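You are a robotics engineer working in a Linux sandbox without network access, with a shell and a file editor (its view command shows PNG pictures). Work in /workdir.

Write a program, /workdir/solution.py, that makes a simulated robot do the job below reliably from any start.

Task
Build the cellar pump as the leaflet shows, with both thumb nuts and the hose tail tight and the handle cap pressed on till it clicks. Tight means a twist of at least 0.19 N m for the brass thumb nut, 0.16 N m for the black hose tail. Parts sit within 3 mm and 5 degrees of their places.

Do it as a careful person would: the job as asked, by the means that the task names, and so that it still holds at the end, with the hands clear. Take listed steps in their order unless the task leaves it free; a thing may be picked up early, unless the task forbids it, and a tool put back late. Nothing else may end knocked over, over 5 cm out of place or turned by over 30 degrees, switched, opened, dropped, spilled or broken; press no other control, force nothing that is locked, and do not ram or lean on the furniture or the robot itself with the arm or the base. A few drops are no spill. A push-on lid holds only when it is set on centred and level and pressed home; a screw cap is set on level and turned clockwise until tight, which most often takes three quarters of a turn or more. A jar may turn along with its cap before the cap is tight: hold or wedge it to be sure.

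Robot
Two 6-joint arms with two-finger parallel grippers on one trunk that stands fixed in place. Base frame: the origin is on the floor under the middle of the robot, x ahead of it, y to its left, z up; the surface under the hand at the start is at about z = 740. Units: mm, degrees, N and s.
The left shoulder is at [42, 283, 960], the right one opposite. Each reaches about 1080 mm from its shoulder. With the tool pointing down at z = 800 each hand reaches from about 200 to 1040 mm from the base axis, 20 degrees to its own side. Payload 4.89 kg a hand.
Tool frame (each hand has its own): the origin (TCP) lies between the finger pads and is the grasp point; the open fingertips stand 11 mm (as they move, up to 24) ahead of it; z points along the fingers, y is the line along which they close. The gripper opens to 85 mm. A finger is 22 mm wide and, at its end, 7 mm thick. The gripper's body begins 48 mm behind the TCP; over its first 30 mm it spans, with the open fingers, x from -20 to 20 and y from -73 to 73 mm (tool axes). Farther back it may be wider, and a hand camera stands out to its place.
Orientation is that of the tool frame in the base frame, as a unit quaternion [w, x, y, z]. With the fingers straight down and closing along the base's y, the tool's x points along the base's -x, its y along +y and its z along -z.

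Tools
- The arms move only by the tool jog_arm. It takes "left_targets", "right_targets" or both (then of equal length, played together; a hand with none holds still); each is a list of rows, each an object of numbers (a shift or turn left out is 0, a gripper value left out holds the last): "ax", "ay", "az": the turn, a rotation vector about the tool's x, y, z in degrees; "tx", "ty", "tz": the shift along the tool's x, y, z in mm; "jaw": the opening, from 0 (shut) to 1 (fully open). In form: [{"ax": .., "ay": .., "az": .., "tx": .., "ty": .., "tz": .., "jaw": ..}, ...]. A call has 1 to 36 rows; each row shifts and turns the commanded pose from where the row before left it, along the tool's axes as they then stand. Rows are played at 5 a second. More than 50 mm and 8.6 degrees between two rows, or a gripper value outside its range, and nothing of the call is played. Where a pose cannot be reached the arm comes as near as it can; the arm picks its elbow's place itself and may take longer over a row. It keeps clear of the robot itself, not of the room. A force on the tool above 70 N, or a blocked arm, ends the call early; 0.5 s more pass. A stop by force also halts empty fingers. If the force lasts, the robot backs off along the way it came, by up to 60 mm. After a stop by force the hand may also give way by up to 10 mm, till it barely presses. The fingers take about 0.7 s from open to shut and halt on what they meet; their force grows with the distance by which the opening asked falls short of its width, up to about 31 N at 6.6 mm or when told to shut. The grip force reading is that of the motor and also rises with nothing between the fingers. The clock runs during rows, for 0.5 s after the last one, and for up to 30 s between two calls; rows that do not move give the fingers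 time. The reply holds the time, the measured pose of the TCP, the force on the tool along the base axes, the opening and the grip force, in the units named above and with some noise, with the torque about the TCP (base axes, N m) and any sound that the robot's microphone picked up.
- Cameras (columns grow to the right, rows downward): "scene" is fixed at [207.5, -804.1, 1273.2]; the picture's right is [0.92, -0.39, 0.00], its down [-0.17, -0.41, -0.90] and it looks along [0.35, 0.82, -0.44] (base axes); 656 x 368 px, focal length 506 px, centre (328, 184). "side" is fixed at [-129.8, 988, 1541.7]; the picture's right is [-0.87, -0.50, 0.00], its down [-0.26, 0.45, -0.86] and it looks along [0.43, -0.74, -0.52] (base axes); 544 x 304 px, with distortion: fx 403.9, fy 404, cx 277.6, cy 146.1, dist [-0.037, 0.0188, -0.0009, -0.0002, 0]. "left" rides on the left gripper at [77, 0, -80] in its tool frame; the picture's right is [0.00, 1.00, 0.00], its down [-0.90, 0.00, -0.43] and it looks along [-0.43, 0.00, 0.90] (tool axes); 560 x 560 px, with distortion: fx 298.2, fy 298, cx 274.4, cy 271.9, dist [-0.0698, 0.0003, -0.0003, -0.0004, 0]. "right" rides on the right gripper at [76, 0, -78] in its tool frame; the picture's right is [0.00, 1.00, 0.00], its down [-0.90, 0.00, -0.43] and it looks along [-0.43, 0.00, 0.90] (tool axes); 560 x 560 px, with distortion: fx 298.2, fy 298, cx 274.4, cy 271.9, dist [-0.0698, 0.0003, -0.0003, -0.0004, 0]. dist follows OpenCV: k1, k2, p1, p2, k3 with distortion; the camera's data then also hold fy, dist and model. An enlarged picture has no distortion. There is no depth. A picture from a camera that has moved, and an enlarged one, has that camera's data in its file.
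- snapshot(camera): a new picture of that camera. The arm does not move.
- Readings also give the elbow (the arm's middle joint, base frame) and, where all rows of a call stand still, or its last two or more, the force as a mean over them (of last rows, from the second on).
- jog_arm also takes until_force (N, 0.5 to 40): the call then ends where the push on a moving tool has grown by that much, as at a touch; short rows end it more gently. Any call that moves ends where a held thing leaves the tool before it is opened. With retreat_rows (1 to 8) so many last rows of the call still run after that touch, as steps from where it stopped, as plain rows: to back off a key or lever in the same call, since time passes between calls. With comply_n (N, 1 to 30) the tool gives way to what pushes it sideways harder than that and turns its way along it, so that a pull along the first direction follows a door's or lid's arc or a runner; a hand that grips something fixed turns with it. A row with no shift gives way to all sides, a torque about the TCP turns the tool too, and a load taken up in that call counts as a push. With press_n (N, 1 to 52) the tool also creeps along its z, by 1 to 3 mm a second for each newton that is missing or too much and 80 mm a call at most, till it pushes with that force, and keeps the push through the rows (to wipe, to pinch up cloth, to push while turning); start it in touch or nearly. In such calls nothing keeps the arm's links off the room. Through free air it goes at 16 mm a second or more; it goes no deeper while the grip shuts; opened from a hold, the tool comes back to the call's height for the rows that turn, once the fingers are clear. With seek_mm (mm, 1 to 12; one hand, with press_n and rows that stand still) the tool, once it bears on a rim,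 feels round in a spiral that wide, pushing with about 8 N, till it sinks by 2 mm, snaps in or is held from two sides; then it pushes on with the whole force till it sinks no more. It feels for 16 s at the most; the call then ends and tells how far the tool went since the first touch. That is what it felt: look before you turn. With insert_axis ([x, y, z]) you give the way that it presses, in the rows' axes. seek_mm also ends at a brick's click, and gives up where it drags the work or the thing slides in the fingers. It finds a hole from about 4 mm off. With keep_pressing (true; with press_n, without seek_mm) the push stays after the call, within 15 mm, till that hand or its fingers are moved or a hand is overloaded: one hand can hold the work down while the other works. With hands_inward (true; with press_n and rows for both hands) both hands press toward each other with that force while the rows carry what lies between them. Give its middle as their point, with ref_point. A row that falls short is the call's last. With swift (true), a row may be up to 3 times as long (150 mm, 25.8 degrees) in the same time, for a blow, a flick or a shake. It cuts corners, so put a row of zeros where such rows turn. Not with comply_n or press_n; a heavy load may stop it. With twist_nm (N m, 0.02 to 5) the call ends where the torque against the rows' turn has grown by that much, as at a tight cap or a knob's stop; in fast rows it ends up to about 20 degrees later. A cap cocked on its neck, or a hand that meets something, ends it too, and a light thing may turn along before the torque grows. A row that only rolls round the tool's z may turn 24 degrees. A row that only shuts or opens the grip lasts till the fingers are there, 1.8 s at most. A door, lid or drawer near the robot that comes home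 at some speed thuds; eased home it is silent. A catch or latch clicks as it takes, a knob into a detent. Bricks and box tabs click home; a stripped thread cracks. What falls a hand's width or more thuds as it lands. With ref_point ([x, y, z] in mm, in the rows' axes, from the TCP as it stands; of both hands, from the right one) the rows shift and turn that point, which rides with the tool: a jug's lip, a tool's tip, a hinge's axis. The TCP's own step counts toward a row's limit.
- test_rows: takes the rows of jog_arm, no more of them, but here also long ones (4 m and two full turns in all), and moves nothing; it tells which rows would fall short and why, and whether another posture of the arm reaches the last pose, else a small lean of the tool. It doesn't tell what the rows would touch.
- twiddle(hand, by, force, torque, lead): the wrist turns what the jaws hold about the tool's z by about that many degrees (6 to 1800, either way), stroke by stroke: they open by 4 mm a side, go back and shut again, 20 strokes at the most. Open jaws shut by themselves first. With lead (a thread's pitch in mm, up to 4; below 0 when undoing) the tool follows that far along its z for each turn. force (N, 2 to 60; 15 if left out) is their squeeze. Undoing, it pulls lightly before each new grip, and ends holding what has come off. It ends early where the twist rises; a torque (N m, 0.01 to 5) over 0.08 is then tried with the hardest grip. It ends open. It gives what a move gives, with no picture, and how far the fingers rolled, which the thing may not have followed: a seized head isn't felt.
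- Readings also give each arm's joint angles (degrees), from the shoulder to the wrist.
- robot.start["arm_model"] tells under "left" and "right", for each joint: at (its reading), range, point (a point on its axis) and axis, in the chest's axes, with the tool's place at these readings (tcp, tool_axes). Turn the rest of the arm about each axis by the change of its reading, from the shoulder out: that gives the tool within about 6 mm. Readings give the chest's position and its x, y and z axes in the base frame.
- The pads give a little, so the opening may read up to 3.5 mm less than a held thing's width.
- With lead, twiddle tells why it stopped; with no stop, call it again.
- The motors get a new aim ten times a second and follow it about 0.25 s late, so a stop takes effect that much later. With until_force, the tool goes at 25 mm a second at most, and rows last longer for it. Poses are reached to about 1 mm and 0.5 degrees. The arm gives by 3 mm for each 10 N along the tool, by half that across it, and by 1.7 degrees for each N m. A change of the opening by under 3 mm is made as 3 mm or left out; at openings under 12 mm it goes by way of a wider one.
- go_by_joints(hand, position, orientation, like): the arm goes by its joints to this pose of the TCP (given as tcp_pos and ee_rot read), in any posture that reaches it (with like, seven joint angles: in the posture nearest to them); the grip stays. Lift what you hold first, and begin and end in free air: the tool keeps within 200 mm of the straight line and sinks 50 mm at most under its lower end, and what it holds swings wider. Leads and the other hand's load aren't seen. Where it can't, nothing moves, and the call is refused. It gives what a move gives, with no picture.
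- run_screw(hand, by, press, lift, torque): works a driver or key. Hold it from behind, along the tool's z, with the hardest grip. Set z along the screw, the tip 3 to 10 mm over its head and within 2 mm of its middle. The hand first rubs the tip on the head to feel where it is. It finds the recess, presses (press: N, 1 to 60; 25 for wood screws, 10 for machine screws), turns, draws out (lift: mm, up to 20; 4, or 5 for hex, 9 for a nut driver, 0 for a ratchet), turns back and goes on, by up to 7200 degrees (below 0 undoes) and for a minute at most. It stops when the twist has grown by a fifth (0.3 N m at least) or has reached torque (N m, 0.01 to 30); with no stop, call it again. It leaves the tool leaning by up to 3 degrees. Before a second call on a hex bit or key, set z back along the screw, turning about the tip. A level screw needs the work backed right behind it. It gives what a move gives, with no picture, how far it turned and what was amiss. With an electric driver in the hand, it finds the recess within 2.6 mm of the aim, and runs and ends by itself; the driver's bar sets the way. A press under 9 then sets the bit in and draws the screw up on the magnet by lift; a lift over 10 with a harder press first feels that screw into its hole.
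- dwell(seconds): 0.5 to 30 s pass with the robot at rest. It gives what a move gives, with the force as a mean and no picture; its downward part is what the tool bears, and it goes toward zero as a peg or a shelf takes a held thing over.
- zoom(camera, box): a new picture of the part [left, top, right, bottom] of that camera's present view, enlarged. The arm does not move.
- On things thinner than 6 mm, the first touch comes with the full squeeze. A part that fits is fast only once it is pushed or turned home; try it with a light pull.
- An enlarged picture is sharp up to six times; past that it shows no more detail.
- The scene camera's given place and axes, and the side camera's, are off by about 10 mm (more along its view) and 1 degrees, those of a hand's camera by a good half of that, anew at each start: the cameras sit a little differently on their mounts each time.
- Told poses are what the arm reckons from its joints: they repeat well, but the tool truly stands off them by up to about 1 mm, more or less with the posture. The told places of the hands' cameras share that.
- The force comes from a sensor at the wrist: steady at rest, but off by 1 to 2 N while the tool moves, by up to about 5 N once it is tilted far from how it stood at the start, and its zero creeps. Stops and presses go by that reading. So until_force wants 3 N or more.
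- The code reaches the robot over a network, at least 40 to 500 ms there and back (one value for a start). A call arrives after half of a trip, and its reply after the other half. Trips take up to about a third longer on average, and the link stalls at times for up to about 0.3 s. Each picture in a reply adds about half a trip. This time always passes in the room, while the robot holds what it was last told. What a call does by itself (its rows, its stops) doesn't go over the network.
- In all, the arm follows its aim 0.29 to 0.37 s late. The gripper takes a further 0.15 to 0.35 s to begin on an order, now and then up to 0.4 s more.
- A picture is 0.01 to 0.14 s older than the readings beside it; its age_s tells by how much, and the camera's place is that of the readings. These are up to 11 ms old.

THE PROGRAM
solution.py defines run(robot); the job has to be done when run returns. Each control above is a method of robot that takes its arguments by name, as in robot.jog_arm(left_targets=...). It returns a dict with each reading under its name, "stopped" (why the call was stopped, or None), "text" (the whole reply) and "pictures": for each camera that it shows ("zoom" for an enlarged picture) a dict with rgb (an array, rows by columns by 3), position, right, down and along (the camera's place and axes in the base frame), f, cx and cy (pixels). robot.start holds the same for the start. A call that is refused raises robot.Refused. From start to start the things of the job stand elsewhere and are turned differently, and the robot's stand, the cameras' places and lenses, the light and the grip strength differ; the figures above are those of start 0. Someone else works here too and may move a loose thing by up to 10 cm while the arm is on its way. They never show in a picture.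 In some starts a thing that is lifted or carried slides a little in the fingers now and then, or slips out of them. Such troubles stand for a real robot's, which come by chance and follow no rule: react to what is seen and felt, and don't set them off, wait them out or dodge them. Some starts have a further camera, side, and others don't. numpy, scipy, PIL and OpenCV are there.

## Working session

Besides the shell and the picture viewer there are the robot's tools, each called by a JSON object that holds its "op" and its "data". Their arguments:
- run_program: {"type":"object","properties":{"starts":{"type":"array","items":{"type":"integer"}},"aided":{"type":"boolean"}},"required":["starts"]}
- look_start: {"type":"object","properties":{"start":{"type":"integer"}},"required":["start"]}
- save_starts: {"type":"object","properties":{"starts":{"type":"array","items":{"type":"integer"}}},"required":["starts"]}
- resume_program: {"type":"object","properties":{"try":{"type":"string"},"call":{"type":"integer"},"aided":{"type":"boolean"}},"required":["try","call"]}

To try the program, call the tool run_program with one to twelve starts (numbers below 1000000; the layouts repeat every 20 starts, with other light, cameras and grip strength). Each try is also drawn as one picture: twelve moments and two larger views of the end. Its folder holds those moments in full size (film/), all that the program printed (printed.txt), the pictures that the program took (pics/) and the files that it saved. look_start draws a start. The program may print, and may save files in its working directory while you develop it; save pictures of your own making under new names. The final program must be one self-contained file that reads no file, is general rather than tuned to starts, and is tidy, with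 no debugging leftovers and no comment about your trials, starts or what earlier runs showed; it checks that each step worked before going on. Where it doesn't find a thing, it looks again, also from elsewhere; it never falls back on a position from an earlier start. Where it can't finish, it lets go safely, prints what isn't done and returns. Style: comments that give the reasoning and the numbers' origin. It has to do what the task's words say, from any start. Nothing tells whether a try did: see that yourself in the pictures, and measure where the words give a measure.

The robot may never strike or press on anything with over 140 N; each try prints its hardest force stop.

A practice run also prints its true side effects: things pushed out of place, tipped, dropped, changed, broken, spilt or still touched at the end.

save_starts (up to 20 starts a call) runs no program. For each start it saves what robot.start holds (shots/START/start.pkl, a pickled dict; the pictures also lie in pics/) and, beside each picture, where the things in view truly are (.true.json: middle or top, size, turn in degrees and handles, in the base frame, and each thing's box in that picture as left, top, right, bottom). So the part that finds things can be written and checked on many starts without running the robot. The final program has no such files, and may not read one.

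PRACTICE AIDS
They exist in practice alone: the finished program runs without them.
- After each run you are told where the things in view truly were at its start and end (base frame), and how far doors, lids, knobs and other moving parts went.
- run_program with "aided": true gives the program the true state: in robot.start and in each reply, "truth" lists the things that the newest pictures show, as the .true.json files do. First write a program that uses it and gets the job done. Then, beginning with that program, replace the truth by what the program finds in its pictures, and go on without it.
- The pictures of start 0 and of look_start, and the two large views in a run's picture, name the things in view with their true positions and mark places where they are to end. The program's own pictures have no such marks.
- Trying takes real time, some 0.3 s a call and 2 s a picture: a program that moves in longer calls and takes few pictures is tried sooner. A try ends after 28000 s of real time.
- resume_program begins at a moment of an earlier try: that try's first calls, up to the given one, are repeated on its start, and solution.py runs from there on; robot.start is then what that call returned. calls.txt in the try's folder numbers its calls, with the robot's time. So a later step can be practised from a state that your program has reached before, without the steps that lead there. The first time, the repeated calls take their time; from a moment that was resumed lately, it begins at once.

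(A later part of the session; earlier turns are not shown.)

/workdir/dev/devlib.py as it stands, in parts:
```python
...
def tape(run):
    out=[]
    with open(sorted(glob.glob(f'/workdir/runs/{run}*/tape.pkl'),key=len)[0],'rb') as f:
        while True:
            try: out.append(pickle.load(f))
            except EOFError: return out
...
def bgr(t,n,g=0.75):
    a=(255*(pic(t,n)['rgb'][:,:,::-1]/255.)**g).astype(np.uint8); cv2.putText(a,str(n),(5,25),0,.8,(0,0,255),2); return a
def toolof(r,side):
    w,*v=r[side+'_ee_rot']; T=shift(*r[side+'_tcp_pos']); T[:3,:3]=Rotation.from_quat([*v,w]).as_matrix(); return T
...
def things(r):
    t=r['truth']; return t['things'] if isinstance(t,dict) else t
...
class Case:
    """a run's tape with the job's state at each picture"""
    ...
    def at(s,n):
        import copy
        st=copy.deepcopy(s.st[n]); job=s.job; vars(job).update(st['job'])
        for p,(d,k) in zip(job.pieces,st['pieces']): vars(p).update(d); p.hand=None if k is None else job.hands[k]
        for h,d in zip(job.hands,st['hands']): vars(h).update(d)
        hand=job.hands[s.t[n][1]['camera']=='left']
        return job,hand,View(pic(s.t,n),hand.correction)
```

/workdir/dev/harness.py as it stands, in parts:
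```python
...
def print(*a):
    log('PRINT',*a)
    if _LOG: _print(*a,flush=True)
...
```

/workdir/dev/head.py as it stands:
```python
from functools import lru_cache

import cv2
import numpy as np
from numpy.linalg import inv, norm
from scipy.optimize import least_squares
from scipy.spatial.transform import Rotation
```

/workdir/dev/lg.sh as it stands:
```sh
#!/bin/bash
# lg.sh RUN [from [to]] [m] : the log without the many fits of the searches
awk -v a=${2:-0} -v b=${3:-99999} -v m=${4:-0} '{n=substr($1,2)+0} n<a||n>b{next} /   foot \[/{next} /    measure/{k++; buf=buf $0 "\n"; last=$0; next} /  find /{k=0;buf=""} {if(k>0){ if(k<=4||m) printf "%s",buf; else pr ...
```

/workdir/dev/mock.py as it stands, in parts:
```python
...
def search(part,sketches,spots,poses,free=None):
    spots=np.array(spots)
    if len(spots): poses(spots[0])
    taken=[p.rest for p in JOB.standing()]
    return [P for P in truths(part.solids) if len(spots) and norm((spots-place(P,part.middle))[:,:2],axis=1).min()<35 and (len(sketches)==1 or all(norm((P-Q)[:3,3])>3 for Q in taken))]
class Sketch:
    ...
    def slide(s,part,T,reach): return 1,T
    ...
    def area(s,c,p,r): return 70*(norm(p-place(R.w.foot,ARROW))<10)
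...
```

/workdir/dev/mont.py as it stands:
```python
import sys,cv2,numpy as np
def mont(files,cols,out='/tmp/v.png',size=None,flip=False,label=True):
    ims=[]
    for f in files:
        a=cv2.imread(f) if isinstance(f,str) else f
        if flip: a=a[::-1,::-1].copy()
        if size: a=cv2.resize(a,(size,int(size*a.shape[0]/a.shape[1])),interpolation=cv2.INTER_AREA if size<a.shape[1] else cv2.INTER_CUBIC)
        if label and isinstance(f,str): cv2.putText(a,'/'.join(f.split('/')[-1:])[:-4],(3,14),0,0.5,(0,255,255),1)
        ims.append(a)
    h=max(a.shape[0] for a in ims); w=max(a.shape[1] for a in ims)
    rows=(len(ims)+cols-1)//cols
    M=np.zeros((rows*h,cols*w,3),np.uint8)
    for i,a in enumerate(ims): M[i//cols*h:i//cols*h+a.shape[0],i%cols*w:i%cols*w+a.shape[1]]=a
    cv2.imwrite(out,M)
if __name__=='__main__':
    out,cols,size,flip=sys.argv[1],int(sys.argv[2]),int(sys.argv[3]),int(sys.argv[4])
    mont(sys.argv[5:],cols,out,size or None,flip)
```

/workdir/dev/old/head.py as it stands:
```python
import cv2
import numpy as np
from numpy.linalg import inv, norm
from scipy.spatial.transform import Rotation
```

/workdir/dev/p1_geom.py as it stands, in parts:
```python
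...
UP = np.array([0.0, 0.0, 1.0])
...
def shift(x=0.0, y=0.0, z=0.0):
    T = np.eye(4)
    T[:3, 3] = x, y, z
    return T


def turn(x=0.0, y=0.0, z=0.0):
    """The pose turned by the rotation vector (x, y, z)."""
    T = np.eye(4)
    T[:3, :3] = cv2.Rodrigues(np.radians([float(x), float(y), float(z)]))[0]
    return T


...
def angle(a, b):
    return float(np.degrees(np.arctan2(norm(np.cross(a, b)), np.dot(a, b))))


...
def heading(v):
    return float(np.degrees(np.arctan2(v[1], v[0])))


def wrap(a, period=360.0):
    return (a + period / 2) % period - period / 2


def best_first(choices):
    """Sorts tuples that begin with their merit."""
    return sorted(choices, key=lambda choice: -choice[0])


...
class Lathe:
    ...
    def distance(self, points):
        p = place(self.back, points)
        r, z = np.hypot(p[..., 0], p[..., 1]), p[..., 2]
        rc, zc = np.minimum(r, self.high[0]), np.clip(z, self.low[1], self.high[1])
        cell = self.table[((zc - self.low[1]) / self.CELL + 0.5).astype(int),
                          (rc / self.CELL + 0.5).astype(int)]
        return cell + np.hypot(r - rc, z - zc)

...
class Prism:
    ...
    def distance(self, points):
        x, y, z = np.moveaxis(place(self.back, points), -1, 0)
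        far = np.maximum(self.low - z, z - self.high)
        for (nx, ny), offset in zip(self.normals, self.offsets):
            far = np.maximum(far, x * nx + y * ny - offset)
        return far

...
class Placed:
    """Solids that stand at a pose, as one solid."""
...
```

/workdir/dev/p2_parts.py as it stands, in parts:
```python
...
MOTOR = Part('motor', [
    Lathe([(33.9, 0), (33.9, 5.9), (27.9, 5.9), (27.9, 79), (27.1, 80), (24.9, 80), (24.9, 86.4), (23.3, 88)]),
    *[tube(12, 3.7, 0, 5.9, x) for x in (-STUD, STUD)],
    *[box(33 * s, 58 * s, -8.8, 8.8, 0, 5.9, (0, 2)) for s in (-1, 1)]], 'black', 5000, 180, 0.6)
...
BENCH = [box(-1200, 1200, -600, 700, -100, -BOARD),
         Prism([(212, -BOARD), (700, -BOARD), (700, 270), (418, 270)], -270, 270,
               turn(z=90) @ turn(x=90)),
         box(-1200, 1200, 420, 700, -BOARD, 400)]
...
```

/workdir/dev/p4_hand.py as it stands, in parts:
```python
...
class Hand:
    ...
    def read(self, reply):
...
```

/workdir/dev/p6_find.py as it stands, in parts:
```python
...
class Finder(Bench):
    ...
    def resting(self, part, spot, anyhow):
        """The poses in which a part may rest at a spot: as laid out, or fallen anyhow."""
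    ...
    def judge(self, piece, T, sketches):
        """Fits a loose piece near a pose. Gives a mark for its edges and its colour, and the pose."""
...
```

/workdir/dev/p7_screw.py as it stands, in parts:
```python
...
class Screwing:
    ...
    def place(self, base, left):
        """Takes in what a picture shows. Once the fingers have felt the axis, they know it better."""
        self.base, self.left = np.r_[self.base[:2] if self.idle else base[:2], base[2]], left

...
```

```bash
cd /workdir; cat > dev/t_nut.py <<'E'
exec(open('/workdir/dev/devlib.py').read())
t=tape(sys.argv[1]); a,b=int(sys.argv[2]),int(sys.argv[3]); prev=None; line=''
for n in range(a,min(b,len(t))):
    name,kw,r=t[n]
    if 'truth' not in r or name=='zoom': continue
    th=things(r); side='left' if 'left_targets' in kw or kw.get('hand')=='left' else 'right'
    tool=toolof(r,side); nuts=[x for x in th if 'nut' in x['name']]
    x=min(nuts,key=lambda x:norm(np.array(x['centre'])-tool[:3,3])); f=[x['yaw'] for x in th if x['name'] in('pump motor',)]
    y=x['yaw']-f[0]; d=0 if prev is None else wrap(prev-y); prev=y
    rows=len(kw.get(side+'_targets',[])); tq=r[side+'_ft_torque'][2]
    if rows==4: line+=f' {100*tq:.0f}'+(f'({d:.0f})' if d else '')
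    else:
        if line: print('     ',line); line=''
        if rows!=7: print(n,'rows',rows,kw.get('twist_nm',''),'tq',tq,'gap',r[side+'_finger_gap'],'moved',d,x['centre'],f)
E
python3 dev/t_nut.py 021_start24 230 620 | cut -c1-150; python3 dev/t_nut.py 021_start27 222 392 | cut -c1-150
```

```text
230 rows 25  tq -0.02 gap 25.3 moved 0 [660.0, -61.0, 824.0] [-90.0]
232 rows 17  tq 0.01 gap 25.5 moved 154.0 [660.0, -61.0, 823.0] [-90.0]
235 rows 13 0.215 tq -0.01 gap 25.5 moved 77.0 [660.0, -61.0, 823.0] [-90.0]
237 rows 13 0.20500000000000002 tq 0.03 gap 25.5 moved 77.0 [660.0, -61.0, 823.0] [-90.0]
239 rows 13 0.20500000000000002 tq 0.06 gap 25.5 moved 77.0 [660.0, -61.0, 823.0] [-90.0]
241 rows 13 0.185 tq 0.06 gap 26.0 moved 76.0 [660.0, -61.0, 822.0] [-90.0]
243 rows 13 0.16499999999999998 tq -0.11 gap 25.3 moved 7.0 [660.0, -61.0, 822.0] [-90.0]
       11(2) 10(4) 14(4) 14(5) 12(5) 14(5) 14(5) 15(4) 20(5) 21(4) 24(2) 22(1) 18(1) 14 -1
260 rows 14  tq 0.01 gap 33.6 moved 0.0 [659.0, -61.0, 822.0] [-90.0]
262 rows 20  tq 0.02 gap 36.3 moved -123.0 [660.0, 71.0, 823.0] [-90.0]
264 rows 9  tq 0.02 gap 36.3 moved 0.0 [660.0, 71.0, 823.0] [-90.0]
265 rows 17  tq 0.37 gap 25.5 moved 142.0 [660.0, 71.0, 823.0] [-90.0]
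268 rows 13 0.41500000000000004 tq -0.1 gap 25.3 moved 1.0 [660.0, 71.0, 823.0] [-90.0]
       11 14 29(1) 28(1) 22 14(1) 12 6 19(1) 26(1) 18 19(1) 8 9 18
286 rows 13 0.395 tq -0.08 gap 25.5 moved 1.0 [660.0, 71.0, 823.0] [-90.0]
       19(1) 11 10 19 22(2) 23 12 13 -4 10 19(1) 24(1) 22 14 9
304 rows 13 0.315 tq -0.12 gap 25.3 moved 1.0 [661.0, 71.0, 823.0] [-91.0]
       22(1) 26 14(1) 10 18 29(1) 18 14 6(1) -4 4 21 25(1) 14 15
322 rows 13 0.345 tq -0.11 gap 25.3 moved 1.0 [661.0, 71.0, 823.0] [-91.0]
       28 25(1) 21 14 11 16(1) 30 18(1) 20 5 -2 -2 18(1) 16 10
340 rows 13 0.535 tq 0.19 gap 26.0 moved 2.0 [661.0, 71.0, 823.0] [-91.0]
342 rows 13 0.355 tq -0.15 gap 25.3 moved 0.0 [661.0, 71.0, 823.0] [-91.0]
       13 27 25 19(1) 17 16 14 22 25(1) 18 8 0 -1 24 25(1)
360 rows 13 0.395 tq -0.03 gap 25.3 moved 0.0 [662.0, 71.0, 823.0] [-92.0]
       -2 13 23(1) 24 19 13(1) 3 6 28 29(1) 21 19 11 10 25
378 rows 13 0.355 tq -0.13 gap 25.3 moved 1.0 [662.0, 71.0, 823.0] [-92.0]
       15 6 22 38 26(1) 21 17 5 24 36(1) 27 21 15 6 25
396 rows 13 0.315 tq -0.13 gap 25.3 moved 0.0 [662.0, 71.0, 823.0] [-92.0]
       17(1) 7 14 27 30 24(1) 18 10 17 31 21(1) 20 17 10 13
414 rows 13 0.505 tq 0.13 gap 25.3 moved 1.0 [662.0, 71.0, 823.0] [-92.0]
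416 rows 13 0.315 tq -0.15 gap 25.3 moved 0.0 [662.0, 71.0, 823.0] [-92.0]
       20 14 7 21 39(1) 29 23 19 2 21 38(1) 25 26 15 12
434 rows 13 0.405 tq -0.11 gap 25.5 moved 0.0 [662.0, 71.0, 823.0] [-92.0]
       20(1) 20 14 10 27 32 29(1) 24 14 8 25 33 26(1) 15 5
452 rows 13 0.375 tq -0.08 gap 25.5 moved 0.0 [663.0, 71.0, 823.0] [-92.0]
       24 19(1) 14 3 18 37 27 21 10(1) 9 24 26 30 10(1) 19
470 rows 13 0.325 tq -0.08 gap 25.5 moved 0.0 [662.0, 71.0, 823.0] [-92.0]
       30 21 11 10(1) 2(-1) 24(1) 34 28 18 16 8 25(1) 33 24 13
488 rows 13 0.395 tq -0.1 gap 25.5 moved 1.0 [663.0, 71.0, 823.0] [-92.0]
       27 19 23 17 6 18 31(1) 22 24 14 12 18 32(1) 18 20
506 rows 13 0.41500000000000004 tq -0.14 gap 25.3 moved 0.0 [663.0, 71.0, 823.0] [-92.0]
       21 25(1) 24 17 11 -1 17 23(1) 22 23 12 2 21 28 28(1)
524 rows 6  tq 0.01 gap 36.8 moved 0.0 [663.0, 71.0, 823.0] [-92.0]
526 rows 9  tq 0.01 gap 36.8 moved 0.0 [663.0, 71.0, 823.0] [-92.0]
527 rows 17  tq 0.29 gap 26.0 moved 0.0 [663.0, 71.0, 823.0] [-92.0]
530 rows 13 0.36 tq -0.14 gap 25.3 moved 0.0 [663.0, 71.0, 823.0] [-92.0]
       11 25 29(1) 19 15 11 14 26 29(1) 20 15 3 16 33 33
548 rows 13 0.41000000000000003 tq -0.13 gap 25.3 moved 0.0 [663.0, 71.0, 823.0] [-92.0]
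       4 22(1) 30 28 23 9 3 23 32(1) 24 18 11 5 25 34(1)
566 rows 13 0.32 tq -0.19 gap 25.3 moved 0.0 [663.0, 71.0, 823.0] [-92.0]
       12 15 34 23 18 15 7 16 31(1) 25 22 21 5 18 28(1)
584 rows 13 0.37 tq -0.17 gap 25.3 moved 0.0 [663.0, 71.0, 823.0] [-92.0]
       13 8 26 33 16 22 11 8 28 18(1) 16 15 15 14 26
602 rows 13 0.33999999999999997 tq -0.17 gap 25.3 moved 0.0 [662.0, 71.0, 823.0] [-92.0]
       15 1 22 40(1) 24 16 13 -7 22 40(-1) 22(1) 22 11(1) 4 19
619 rows 14  tq -0.03 gap 34.5 moved 0.0 [663.0, 71.0, 823.0] [-92.0]
223 rows 13 0.2 tq 0.02 gap 26.0 moved 77.0 [610.0, -11.0, 823.0] [-90.0]
225 rows 13 0.23 tq -0.22 gap 25.2 moved 69.0 [610.0, -11.0, 823.0] [-90.0]
       7(1) 7(4) 8(4) 10(5) 9(4) 13(5) 12(4) 14(4) 14(4) 18(1) 15(2) 12 8 6 17(2)
243 rows 13 0.27 tq -0.22 gap 25.2 moved 1.0 [609.0, -11.0, 822.0] [-90.0]
       13(1) 5 11 22(2) 21(2) 19(1) 17(1) 15 -1 14 20(1) 20(2) 19(1) 17 12
261 rows 13 0.19 tq -0.1 gap 25.5 moved 1.0 [608.0, -11.0, 822.0] [-90.0]
       21(1) 14(1) 12 11 6 21(1) 22(1) 20(1) 19 16 0 19(1) 26(1) 26(1) 21
278 rows 14  tq -0.02 gap 33.5 moved 1.0 [608.0, -11.0, 822.0] [-90.0]
280 rows 20  tq -0.01 gap 36.8 moved 60.0 [611.0, 121.0, 824.0] [-90.0]
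282 rows 9  tq 0.0 gap 36.8 moved 0.0 [611.0, 121.0, 824.0] [-90.0]
284 rows 13 0.24 tq -0.18 gap 25.2 moved 2.0 [611.0, 121.0, 824.0] [-90.0]
       6 7(2) 6(5) 7(5) 6(5) 10(5) 5(5) 7(4) 10(6) 9(4) 8(5) 5(6) 7(4) 9(5) 1(6)
302 rows 13 0.2 tq -0.07 gap 25.2 moved 1.0 [611.0, 121.0, 824.0] [-91.0]
       7 8(2) 8(5) 2(4) 5(5) 12(5) 14(6) 15(5) 13(4) 14(5) 4(5) 5(5) 19(5) 18(4) 12(4)
320 rows 13 0.2 tq -0.22 gap 25.2 moved 0.0 [611.0, 121.0, 824.0] [-91.0]
       -5(1) 2 8(1) 17(3) 17(4) 16(4) 18(4) 15(1) 12(1) 6(1) -4 5 16(2) 19(3) 17(2)
338 rows 13 0.26 tq -0.24 gap 25.2 moved 0.0 [611.0, 121.0, 824.0] [-92.0]
       -4(1) 14(-1) 17(2) 19(2) 18(2) 8(1) 5 -5 15 19(2) 20(2) 17(1) 13(1) 6 -6(-1)
356 rows 13 0.16999999999999998 tq -0.16 gap 26.0 moved 0.0 [611.0, 121.0, 824.0] [-92.0]
       13(1) 4(1) -2 1 14(1) 19(2) 13(1) 12(1) 8(1) 0 9 20(1) 19(2) 17(1) 13(1)
374 rows 13 0.28 tq -0.19 gap 25.2 moved 0.0 [611.0, 121.0, 824.0] [-92.0]
       16(1) 22(2) 17(1) 13(1) 3 -4 13 17(2) 23(1) 21(1) 7(1) 4 -4 13 25(2)
391 rows 14  tq -0.02 gap 34.5 moved 0.0 [612.0, 121.0, 824.0] [-92.0]
```

```bash
cd /workdir; dev/lg.sh 021_start26 108 | grep -v "^#[0-9]* [0-9]*s  *measure" | grep -v "survey" | cut -c1-170; python3 - <<'E'
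exec(open('/workdir/dev/devlib.py').read())
t=tape('021_start26'); last=None
for n,(name,kw,r) in enumerate(t):
    if 'truth' in r:
        x=[(x['centre'],x['yaw'],x['tilt']) for x in things(r) if x['name']=='pump motor']
        if x!=last: print(n,name,x); last=x
z=[n for n,(name,kw,r) in enumerate(t) if name=='zoom' and n>120]; print(z)
mont([bgr(t,n) for n in z[:12]],4,size=400)
E
```

```text
#110 240s closed 40.7 1.3 [-0.6 -0.4 1.8] [842.7 105.7 781.7]
#112 245s held sealing ring 0.77 [ 0.37 -0.1 -1.08] [-0.02 -0.18 -0. ]
#112 245s off [ -1.56 0.78 -43.8 ] 0.12 grasp [-0.18 -0.1 23.16] [ 0. 0. -1.]
#115 251s lowered False 6.45 [-0.25 -0.02 6.5 ] [-0.7 -0.5 0.2] 58.8
#117 253s sits sealing ring 0.88 [-0.61 2.58 1.25] [ 4.47 -0.76 0. ]
#120 257s sits sealing ring 0.86 [-0.72 2.6 1.5 ] [ 4.5 -0.81 -0. ]
#124 269s bed -90 False 1.67 [-0.8 -0.4 5.4]
#128 278s bed 0 False -0.63 [-0.2 0.1 2.8]
#131 281s sits sealing ring 0.87 [-0.5 0.99 -0.43] [-0.04 -1.16 -0. ]
#131 281s #### checkpoint 4 cpu 49.74 real 414
#131 281s grip right [ 837.52 -366.04 825.93 -0.04 -0.07 1.5 ] merit 16.96 of 96
#134 288s find motor 0.66 (array([321.52, 128.41, 43.45]), 0)
#137 295s closed 55.5 34.7 [-0.9 0.9 1. ] [ 837.6 -366.4 825.7]
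#138 298s ~ jog_arm heard: thud | stopped in row 10 (right hand): the held thing left the tool; the commanded pose is now the measured one
#138 298s PRINT With the motor: an arm was stopped: stopped in row 10 (right hand): the held thing left the tool; the commanded pose is now the measured one.
#144 304s find motor 0.27 (array([ 77.14, -14.83, 127.5 ]), 72)
#144 304s find motor 0.28 (array([-78.48, -14.95, 127.65]), 72)
#144 304s find thumb nut 0.45 (array([170.13, 199.51, 13.92]), 120)
#144 304s grip left [695.34 54.21 883.52 -18.06 -0.19 90.6 ] merit 19.95 of 108
#147 340s find motor 0.15 (array([-54.96, -8.96, 103.92]), 3)
#147 340s PRINT With the motor: the motor is not where it was.
#153 350s find motor 0.27 (array([ 77.1 , -14.29, 127.52]), 72)
#153 350s find motor 0.27 (array([ 77.1 , -14.29, 127.52]), 72)
#153 350s grip right [ 695.34 -141.72 883.56 17.59 -0.35 -91.14] merit 19.97 of 108
#156 386s find motor 0.12 (array([53.88, -1.9 , 73.92]), 0)
#156 386s PRINT With the motor: the motor is not where it was.
#162 394s find motor 0.2 (array([-78.1 , -14.76, 127.67]), 72)
#162 394s find motor 0.2 (array([-78.1 , -14.76, 127.67]), 72)
#167 427s find motor 0.22 (array([-33.62, -36.08, 74.23]), 0)
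#167 427s find motor 0.27 (array([-605.81, 10.61, 30.32]), 72)
#167 427s grip left [702.53 561.69 786.16 -0.39 -18.17 178.78] merit 19.2 of 54
#170 464s find motor 0.33 (array([-597.25, 30.98, 17.07]), 98)
#170 464s PRINT With the motor: the motor is not where it was.
#176 473s find motor 0.4 (array([-611.75, 49.47, 28.26]), 80)
#176 473s grip left [742.16 567.12 786.93 -0.02 -10.03 179.91] merit 20.0 of 54
#179 485s find motor 0.27 (array([-639.66, 56.32, 30.28]), 108)
#179 485s PRINT With the motor: the motor is not where it was.
#185 494s find motor 0.32 (array([-616.56, -33.75, 25.57]), 100)
#185 494s find motor 0.2 (array([-44.97, -10.99, 72.41]), 108)
#185 494s grip left [694.36 572.19 790.56 0.03 -10.24 0.18] merit 22.97 of 54
#188 530s find motor 0.21 (array([-642.12, -8.18, 31.45]), 68)
#188 530s PRINT With the motor: the motor is not where it was.
#189 535s PRINT Stopped, as the motor failed 6 times. Not done: motor, thumb nut, thumb nut, valve poppet, hose tail, handle cap
#190 537s PRINT sim 537 cpu 402 calls 190
0 start [([837.0, -367.0, 796.0], 31.0, 0)]
138 jog_arm [([813.0, -311.0, 805.0], 50.0, 8)]
[131, 134, 136, 141, 142, 143, 144, 147, 150, 151, 152, 153, 156, 159, 160, 161, 162, 164, 165, 166, 167, 170, 173, 174, 175, 176, 179, 182, 183, 184, 185, 188]
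```

View /tmp/v.png

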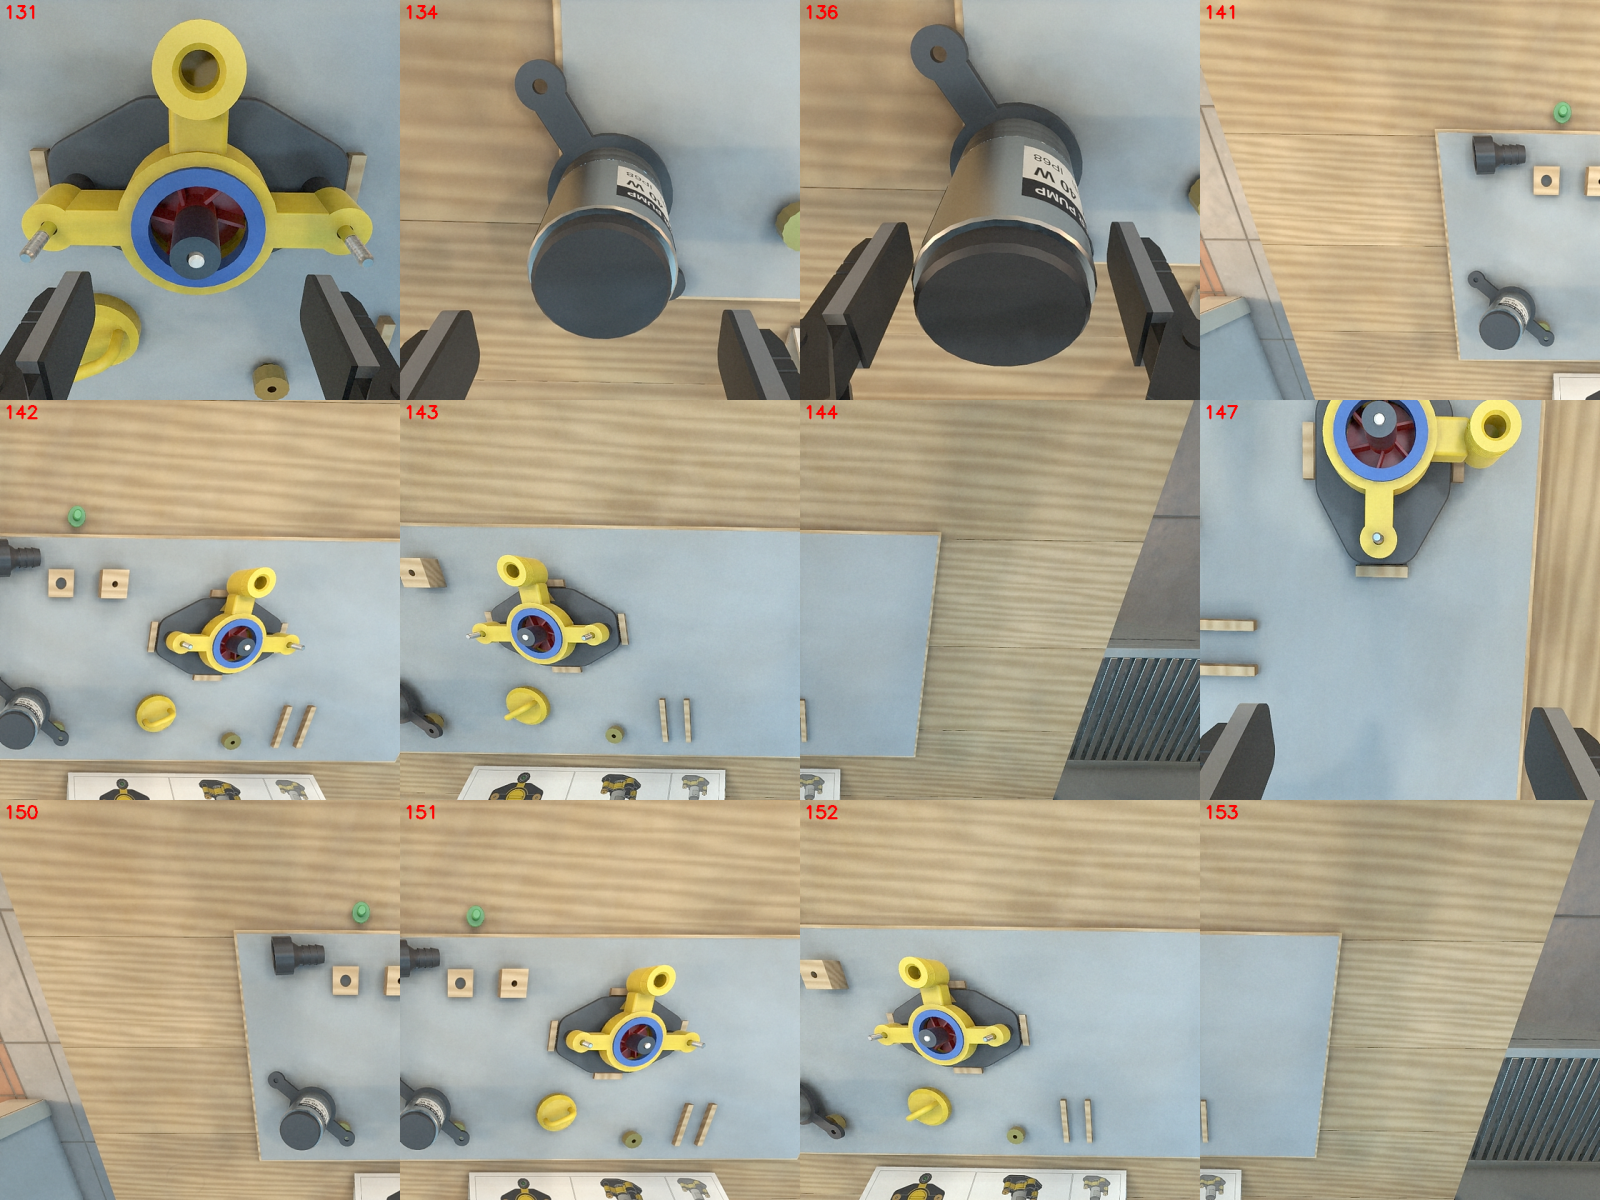

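```bash
cd /workdir; cat > dev/t_lost.py <<'E'
exec(open('/workdir/dev/devlib.py').read())
c=Case('021_start26'); sk=[]
for n in (141,142,143,144):
    job,hand,v=c.at(n); sk.append(Sketch(v,hand))
m=job.steps[5]; print(m.last_seen,m.rest)
true=shift(813,-311,805)@turn(z=50)@shift(*-MOTOR.middle)
for anyhow in (False,True):
    r=best_first([s.slide(MOTOR,T,20) for T in job.resting(MOTOR,np.array([813,-311,767.]),anyhow) for s in sk[:1]])[:4]
    for a,T in r: print(round(a,2),place(T,MOTOR.middle),heading(T[:3,0]),angle(T[:3,2],UP))
print(job.judge(m,r[0][1],sk)[0]); print('true',job.judge(m,true,sk)[0])
print(sk[0].area('black',np.array([813,-311,767.]),20+MOTOR.radius/2),MOTOR.share*MOTOR.area/4)
t0=time.time(); spots = place(job.foot, [(x, y, 15) for x in range(-600, 601, 40) for y in range(-400, 201, 40)])
near = spots[norm((spots - m.last_seen)[:, :2], axis=1) < 170]
others=job.others(m)+[Placed(BENCH[1:], job.foot)]
for T in search(MOTOR,sk,near,lambda s:job.resting(MOTOR,s,True),lambda T:(distance(others, place(T, MOTOR.few)) < 1).mean() < 0.25): print(place(T,MOTOR.middle),angle(T[:3,2],UP),[round(s.slide(MOTOR,T,3)[0],2) for s in sk])
print(time.time()-t0)
E
python3 dev/t_lost.py
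```

```text
[ 777.83 -214.23  920.61] None
0.37 [ 818.32 -316.01  796.  ] 39.82334479340223 0.0
0.35 [ 818.32 -316.01  796.  ] 59.82334479340223 0.0
0.34 [ 816.2  -315.94  796.  ] 69.82334479340221 0.0
0.33 [ 818.32 -316.01  796.  ] 19.82334479340222 0.0
0.37 [ 818.32 -316.01  796.  ] 39.82334479340223 0.0
0.35 [ 818.32 -316.01  796.  ] 59.82334479340223 0.0
0.34 [ 816.2  -315.94  796.  ] 69.82334479340221 0.0
0.34 [ 808.91 -303.54  819.65] -15.17665520659778 72.0
    measure motor [270.42 107.9   -0.06] [-0.05  0.05] 130.29617539011628 [0.28]
    measure motor [267.79 109.55  -1.65] [0.4  2.25] 132.3991713766464 [0.3]
0.27699019425362253
    measure motor [269.18 103.18   8.84] [0.01 0.03] 131.53725152274694 [0.26]
    measure motor [266.77 106.19   8.93] [2.61 2.29] 132.24731165747028 [0.28]
true 0.25856851711725426
7715.430647841675 750.0
[ 694.67 -121.73  879.65] 72.0 [np.float64(0.0), np.float64(0.38), np.float64(0.0), np.float64(0.0)]
[ 693.61 -100.19  849.65] 72.0 [np.float64(0.0), np.float64(0.35), np.float64(0.02), np.float64(0.0)]
[702.13 -69.19 794.28] 108.0 [np.float64(0.0), np.float64(0.35), np.float64(0.09), np.float64(0.0)]
[ 700.81 -100.57  819.65] 72.0 [np.float64(0.0), np.float64(0.34), np.float64(0.02), np.float64(0.0)]
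20.543269157409668
```

```bash
cd /workdir; grep -l "left the tool\|thud" runs/*/log.txt runs/*/printed.txt 2>/dev/null | tr '\n' ' '; echo; grep -H "~ jog_arm.*\(left the tool\|thud\)" runs/*/log.txt runs/016*/printed.txt | cut -c1-170; ls runs | tr '\n' ' '; echo; dev/lg.sh 021_start24 100 160 | grep -v "^#[0-9]* [0-9]*s  *measure" | grep -v "survey" | cut -c1-170;  dev/lg.sh 021_start27 100 132 | grep -v "^#[0-9]* [0-9]*s  *measure" | grep -v "survey" | cut -c1-170
```

```text
runs/016_start19/log.txt runs/017_start0/log.txt runs/018_start11/log.txt runs/018_start2/log.txt runs/019_start1/log.txt runs/019_start11/log.txt runs/019_start16/log.txt runs/019_start2/log.txt runs/021_start26/log.txt runs/016_start19/printed.txt runs/017_start0/printed.txt runs/018_start11/printed.txt runs/019_start1/printed.txt runs/019_start11/printed.txt runs/019_start16/printed.txt runs/019_start2/printed.txt runs/021_start26/printed.txt 
runs/016_start19/log.txt:#51 120s        ~ jog_arm stopped in row 5 (left hand): the held thing left the tool; the commanded pose is now the measured one
runs/017_start0/log.txt:#128 292s        ~ jog_arm stopped in row 6 (left hand): the held thing left the tool; the commanded pose is now the measured one
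runs/018_start11/log.txt:#91 241s        ~ jog_arm heard: thud | stopped in row 9 (right hand): the held thing left the tool; the commanded pose is now the measured one
runs/018_start2/log.txt:#105 236s        ~ jog_arm stopped in row 2 (left hand): the held thing left the tool; the commanded pose is now the measured one
runs/019_start1/log.txt:#90 212s        ~ jog_arm stopped in row 3 (left hand): the held thing left the tool; the commanded pose is now the measured one
runs/019_start11/log.txt:#71 194s        ~ jog_arm stopped in row 3 (left hand): the held thing left the tool; the commanded pose is now the measured one
runs/019_start16/log.txt:#68 180s        ~ jog_arm stopped in row 3 (left hand): the held thing left the tool; the commanded pose is now the measured one
runs/019_start2/log.txt:#45 112s        ~ jog_arm stopped in row 7 (left hand): the held thing left the tool; the commanded pose is now the measured one
runs/019_start2/log.txt:#82 207s        ~ jog_arm stopped in row 3 (left hand): the held thing left the tool; the commanded pose is now the measured one
runs/021_start26/log.txt:#138 298s        ~ jog_arm heard: thud | stopped in row 10 (right hand): the held thing left the tool; the commanded pose is now the measured one
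002_start0 003_start0 004_start0 005_start4 006_start4 007_start4 008_start4 009_start4 010_start4 011_start4 012_start4 013_start4 014_start4 015_start0 015_start10 015_start11 015_start12 015_start13 015_start16 015_start19 015_start2 015_start3 015_start5 016_start0 016_start10 016_start19 016_start3 017_start0 017_start10 017_start19 017_start3 018_start1 018_start11 018_start13 018_start16 018_start19 018_start2 018_start3 018_start5 019_start1 019_start11 019_start16 019_start2 020_start1 020_start13 020_start16 020_start3 021_start24 021_start26 021_start27 021_start28 
#100 211s sits impeller 0.6 [0.58 0.49 0.4 ] [ 0.59 -0. 0. ]
#100 211s #### checkpoint 3 cpu 49.46 real 325
#100 211s grip left [792.79 154.95 783.05 0.01 0.07 89.95] merit 6.62 of 96
#103 218s find sealing ring 0.9 (array([-150.07, 132.88, 11.7 ]), 0)
#107 226s closed 40.7 2.0 [ 0.2 -0.2 1.7] [792.5 155.5 782.4]
#109 231s held sealing ring 0.83 [ 0.76 0.39 -3.89] [ 0.16 -0.41 -0. ]
#109 231s off [ -1.49 -0.68 -41.96] 0.24 grasp [-0.39 0.39 26.75] [ 0. -0. -1.]
#114 239s lowered True 2.86 [ 0.72 3.8 21.46] [-2.2 9.4 4.4] 41.6
#115 239s sits sealing ring 0.29 [0.51 0.61 0.92] [ 2.57 1.66 -0. ]
#115 239s held sealing ring 0.16 [-0.91 -0.15 -3.18] [ 0.09 -1.68 -0. ]
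#115 239s PRINT With the sealing ring: the sealing ring is not seen in the fingers.
#119 246s held sealing ring 0.06 [-0.06 0.25 -0.62] [-0.03 -0.55 0. ]
#119 246s PRINT With the sealing ring: the sealing ring is not seen in the fingers.
#126 257s find sealing ring 0.8 (array([-4.24, -0.95, 56.16]), 11)
#129 269s find sealing ring 0.88 (array([-4.28, -0.97, 54.54]), 11)
#130 269s sits sealing ring 0.63 [-4.49 -0.67 0.9 ] [ 2.8 0.64 -0. ]
#133 275s sits sealing ring 0.86 [-5.51 -0.97 2.6 ] [-0.02 10.83 -0. ]
#137 287s bed -90 False 3.27 [-1. -0.7 1.8]
#141 295s bed 0 False 4.17 [-0.3 -0.2 1.7]
#144 298s sits sealing ring 0.84 [-4.29 -0.64 1.73] [ 0.3 9.18 -0. ]
#147 302s sits sealing ring 0.88 [-4.29 -0.84 2.08] [0.35 9.68 0. ]
#151 313s bed -45 False 4.37 [-0.9 0.7 2.3]
#155 322s bed 45 False -0.63 [-0.8 0.5 3.4]
#158 325s sits sealing ring 0.83 [-0.32 0.08 -0.28] [ 0.83 -0.14 0. ]
#158 325s #### checkpoint 4 cpu 72.28 real 488
#158 325s grip right [ 830.57 -313.77 825.31 0.02 0.02 -6.41] merit 16.88 of 96
#100 234s lowered True [-0.96 0.01 -0.46] [0.1 0.4 0.8] [-0.01 -0.06 0.02]
#102 236s sits impeller 0.66 [ 0.11 -0.39 -0.6 ] [0.38 0.15 0. ]
#102 236s #### checkpoint 3 cpu 46.26 real 357
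#102 236s grip left [741.52 204.54 784.06 0.01 0.08 89.81] merit 7.03 of 96
#105 243s find sealing ring 0.84 (array([-150.57, 132.57, 11.62]), 0)
#108 252s closed 40.8 1.8 [-0.8 0.3 1.1] [742.6 205.6 782.3]
#110 257s held sealing ring 0.7 [ 0.26 0.11 -0.85] [ 0.02 -0.54 -0. ]
#110 257s off [ -0.78 0.5 -44.35] 0.78 grasp [ 0.19 0.11 22.89] [ 0.02 -0. -1. ]
#115 266s lowered False 6.74 [ 0.22 -0.42 6.25] [-0.4 0.3 0.6] 58.8
#117 268s sits sealing ring 0.73 [-3.48 -3.32 0.71] [-6.36 6.32 -0. ]
#120 272s sits sealing ring 0.45 [-3.39 -2.91 1.45] [-2.74 2.83 -0. ]
#124 285s bed -90 False 3.77 [-1.1 1.1 1.9]
#128 295s bed 0 False -0.63 [-0.9 1. 4.2]
#131 299s sits sealing ring 0.8 [-0.32 0.35 -0.95] [ 0.12 -0.72 0. ]
#131 299s #### checkpoint 4 cpu 50.2 real 438
#131 299s grip right [ 724. -194.31 826.57 0.08 -0.03 -0.02] merit 16.95 of 96
```

```bash
cd /workdir; python3 - <<'E'
exec(open('/workdir/dev/devlib.py').read())
for run,a,b in (('24',107,118),('26',110,118),('27',108,118),('28',109,119)):
    t=tape('021_start'+run); print(run)
    for n in range(a,b):
        name,kw,r=t[n]
        if name=='zoom': continue
        x=[(x['centre'],x['yaw'],x['tilt'],x['size']) for x in things(r) if 'sealing' in x['name']]
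        print(' ',n,len(kw.get('left_targets',[])),r['left_tcp_pos'],r['left_finger_gap'],r['left_gripper_force'],r['left_ft_force'],x,r['stopped'])
E
```

```text
24
  107 2 [792.5, 155.5, 782.4] 40.7 2.0 [0.2, -0.2, 1.7] [([793.0, 155.0, 765.0], -90.0, 0, [59.0, 59.0, 8.0])] None
  108 20 [660.0, 5.3, 868.4] 40.7 1.5 [-0.3, -0.4, 0.4] [([660.0, 5.0, 848.0], 179.0, 1, [59.0, 59.0, 8.0])] None
  110 2 [658.5, 5.4, 862.4] 40.7 1.6 [-1.3, -0.5, -0.1] [([659.0, 5.0, 842.0], 179.0, 1, [59.0, 59.0, 8.0])] None
  111 2 [658.6, 5.5, 862.4] 40.7 1.3 [-0.7, -0.5, -0.1] [([659.0, 5.0, 842.0], 179.0, 1, [59.0, 59.0, 8.0])] None
  112 2 [658.6, 5.5, 862.4] 40.7 1.1 [-0.8, -0.7, 0.0] [([659.0, 5.0, 842.0], 179.0, 1, [59.0, 59.0, 8.0])] None
  113 2 [658.6, 3.7, 862.3] 40.7 1.0 [-0.4, -0.1, -0.2] [([659.0, 4.0, 842.0], 179.0, 1, [59.0, 59.0, 8.0])] None
  114 13 [659.3, 8.5, 847.9] 41.6 5.0 [-2.2, 9.4, 4.4] [([660.0, 5.0, 813.0], -176.0, 25, [59.0, 59.0, 8.0])] stopped in row 7 (left hand): the force on the tool changed by as much as was asked; the commanded pose now lies on the row's line, as far along as the tool got
  116 4 [658.4, 3.4, 872.1] 40.0 0.2 [0.0, 0.2, 0.0] [([659.0, 10.0, 808.0], -174.0, 11, [59.0, 59.0, 8.0])] None
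  117 0 [658.5, 3.4, 872.0] 40.0 0.0 [-0.1, -0.3, 0.1] [([659.0, 10.0, 808.0], -174.0, 11, [59.0, 59.0, 8.0])] None
26
  110 2 [842.7, 105.7, 781.7] 40.7 1.3 [-0.6, -0.4, 1.8] [([843.0, 105.0, 765.0], -90.0, 0, [59.0, 59.0, 8.0])] None
  111 20 [710.9, -44.8, 867.4] 40.7 1.1 [-0.5, -0.2, -0.1] [([710.0, -45.0, 850.0], -180.0, 0, [59.0, 59.0, 8.0])] None
  113 2 [709.0, -43.8, 859.4] 40.7 0.7 [-0.2, -0.3, -0.1] [([709.0, -44.0, 842.0], -180.0, 0, [59.0, 59.0, 8.0])] None
  114 2 [709.0, -44.0, 859.4] 40.7 1.0 [-0.5, -0.6, 0.0] [([709.0, -44.0, 842.0], -180.0, 0, [59.0, 59.0, 8.0])] None
  115 12 [709.1, -44.1, 830.1] 58.8 35.2 [-0.7, -0.5, 0.2] [([709.0, -44.0, 815.0], -180.0, 0, [59.0, 59.0, 8.0])] None
  116 5 [709.2, -44.3, 863.8] 69.6 0.0 [-0.9, -0.4, -0.6] [([710.0, -43.0, 807.0], -176.0, 5, [59.0, 59.0, 8.0])] None
27
  108 2 [742.6, 205.6, 782.3] 40.8 1.8 [-0.8, 0.3, 1.1] [([743.0, 205.0, 765.0], -90.0, 0, [59.0, 59.0, 8.0])] None
  109 20 [609.7, 54.6, 868.5] 40.5 0.8 [0.1, 0.1, 0.6] [([609.0, 55.0, 851.0], 180.0, 0, [59.0, 59.0, 8.0])] None
  111 2 [609.7, 55.7, 860.3] 40.5 1.1 [-0.6, 1.0, 0.3] [([609.0, 56.0, 843.0], 180.0, 0, [59.0, 59.0, 8.0])] None
  112 2 [608.8, 55.4, 860.3] 40.5 1.3 [-0.5, 0.7, 0.3] [([608.0, 56.0, 843.0], 180.0, 1, [59.0, 59.0, 8.0])] None
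  113 2 [608.8, 55.3, 860.4] 40.5 1.6 [-0.4, 0.7, 0.3] [([608.0, 56.0, 843.0], 180.0, 1, [59.0, 59.0, 8.0])] None
  114 2 [609.1, 54.4, 860.2] 40.5 0.6 [-1.0, 0.7, 0.2] [([608.0, 55.0, 843.0], 180.0, 1, [59.0, 59.0, 8.0])] None
  115 12 [609.3, 54.5, 830.4] 58.8 44.2 [-0.4, 0.3, 0.6] [([609.0, 55.0, 816.0], 180.0, 1, [59.0, 59.0, 8.0])] None
  116 5 [609.5, 54.1, 864.6] 69.5 0.0 [-0.4, 0.6, 0.4] [([606.0, 52.0, 807.0], -171.0, 10, [59.0, 59.0, 8.0])] None
28
  109 2 [693.6, 55.8, 782.3] 40.9 1.4 [-0.5, -0.2, 1.5] [([694.0, 55.0, 765.0], -90.0, 0, [59.0, 59.0, 8.0])] None
  110 20 [560.7, -94.2, 868.3] 40.9 1.4 [-0.7, 0.5, 0.7] [([560.0, -94.0, 851.0], 180.0, 0, [59.0, 59.0, 8.0])] None
  112 2 [560.1, -95.0, 858.9] 40.9 1.3 [0.0, 0.5, 1.3] [([560.0, -95.0, 842.0], 180.0, 0, [59.0, 59.0, 8.0])] None
  113 2 [560.1, -95.0, 858.9] 40.9 1.0 [0.1, 0.1, 0.9] [([560.0, -95.0, 842.0], 180.0, 0, [59.0, 59.0, 8.0])] None
  114 2 [559.5, -94.0, 859.0] 40.9 1.4 [-0.1, 0.3, 0.8] [([559.0, -95.0, 842.0], 180.0, 0, [59.0, 59.0, 8.0])] None
  115 2 [558.6, -94.9, 860.0] 40.9 1.0 [0.0, 0.4, 0.6] [([558.0, -95.0, 843.0], 180.0, 0, [59.0, 59.0, 8.0])] None
  116 12 [560.0, -95.5, 830.8] 58.8 38.0 [-0.3, -0.2, 0.8] [([559.0, -96.0, 816.0], 180.0, 1, [59.0, 59.0, 8.0])] None
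  117 5 [559.3, -95.3, 864.5] 69.6 0.0 [-0.2, -0.2, -0.7] [([559.0, -96.0, 805.0], 180.0, 1, [59.0, 59.0, 8.0])] None
```

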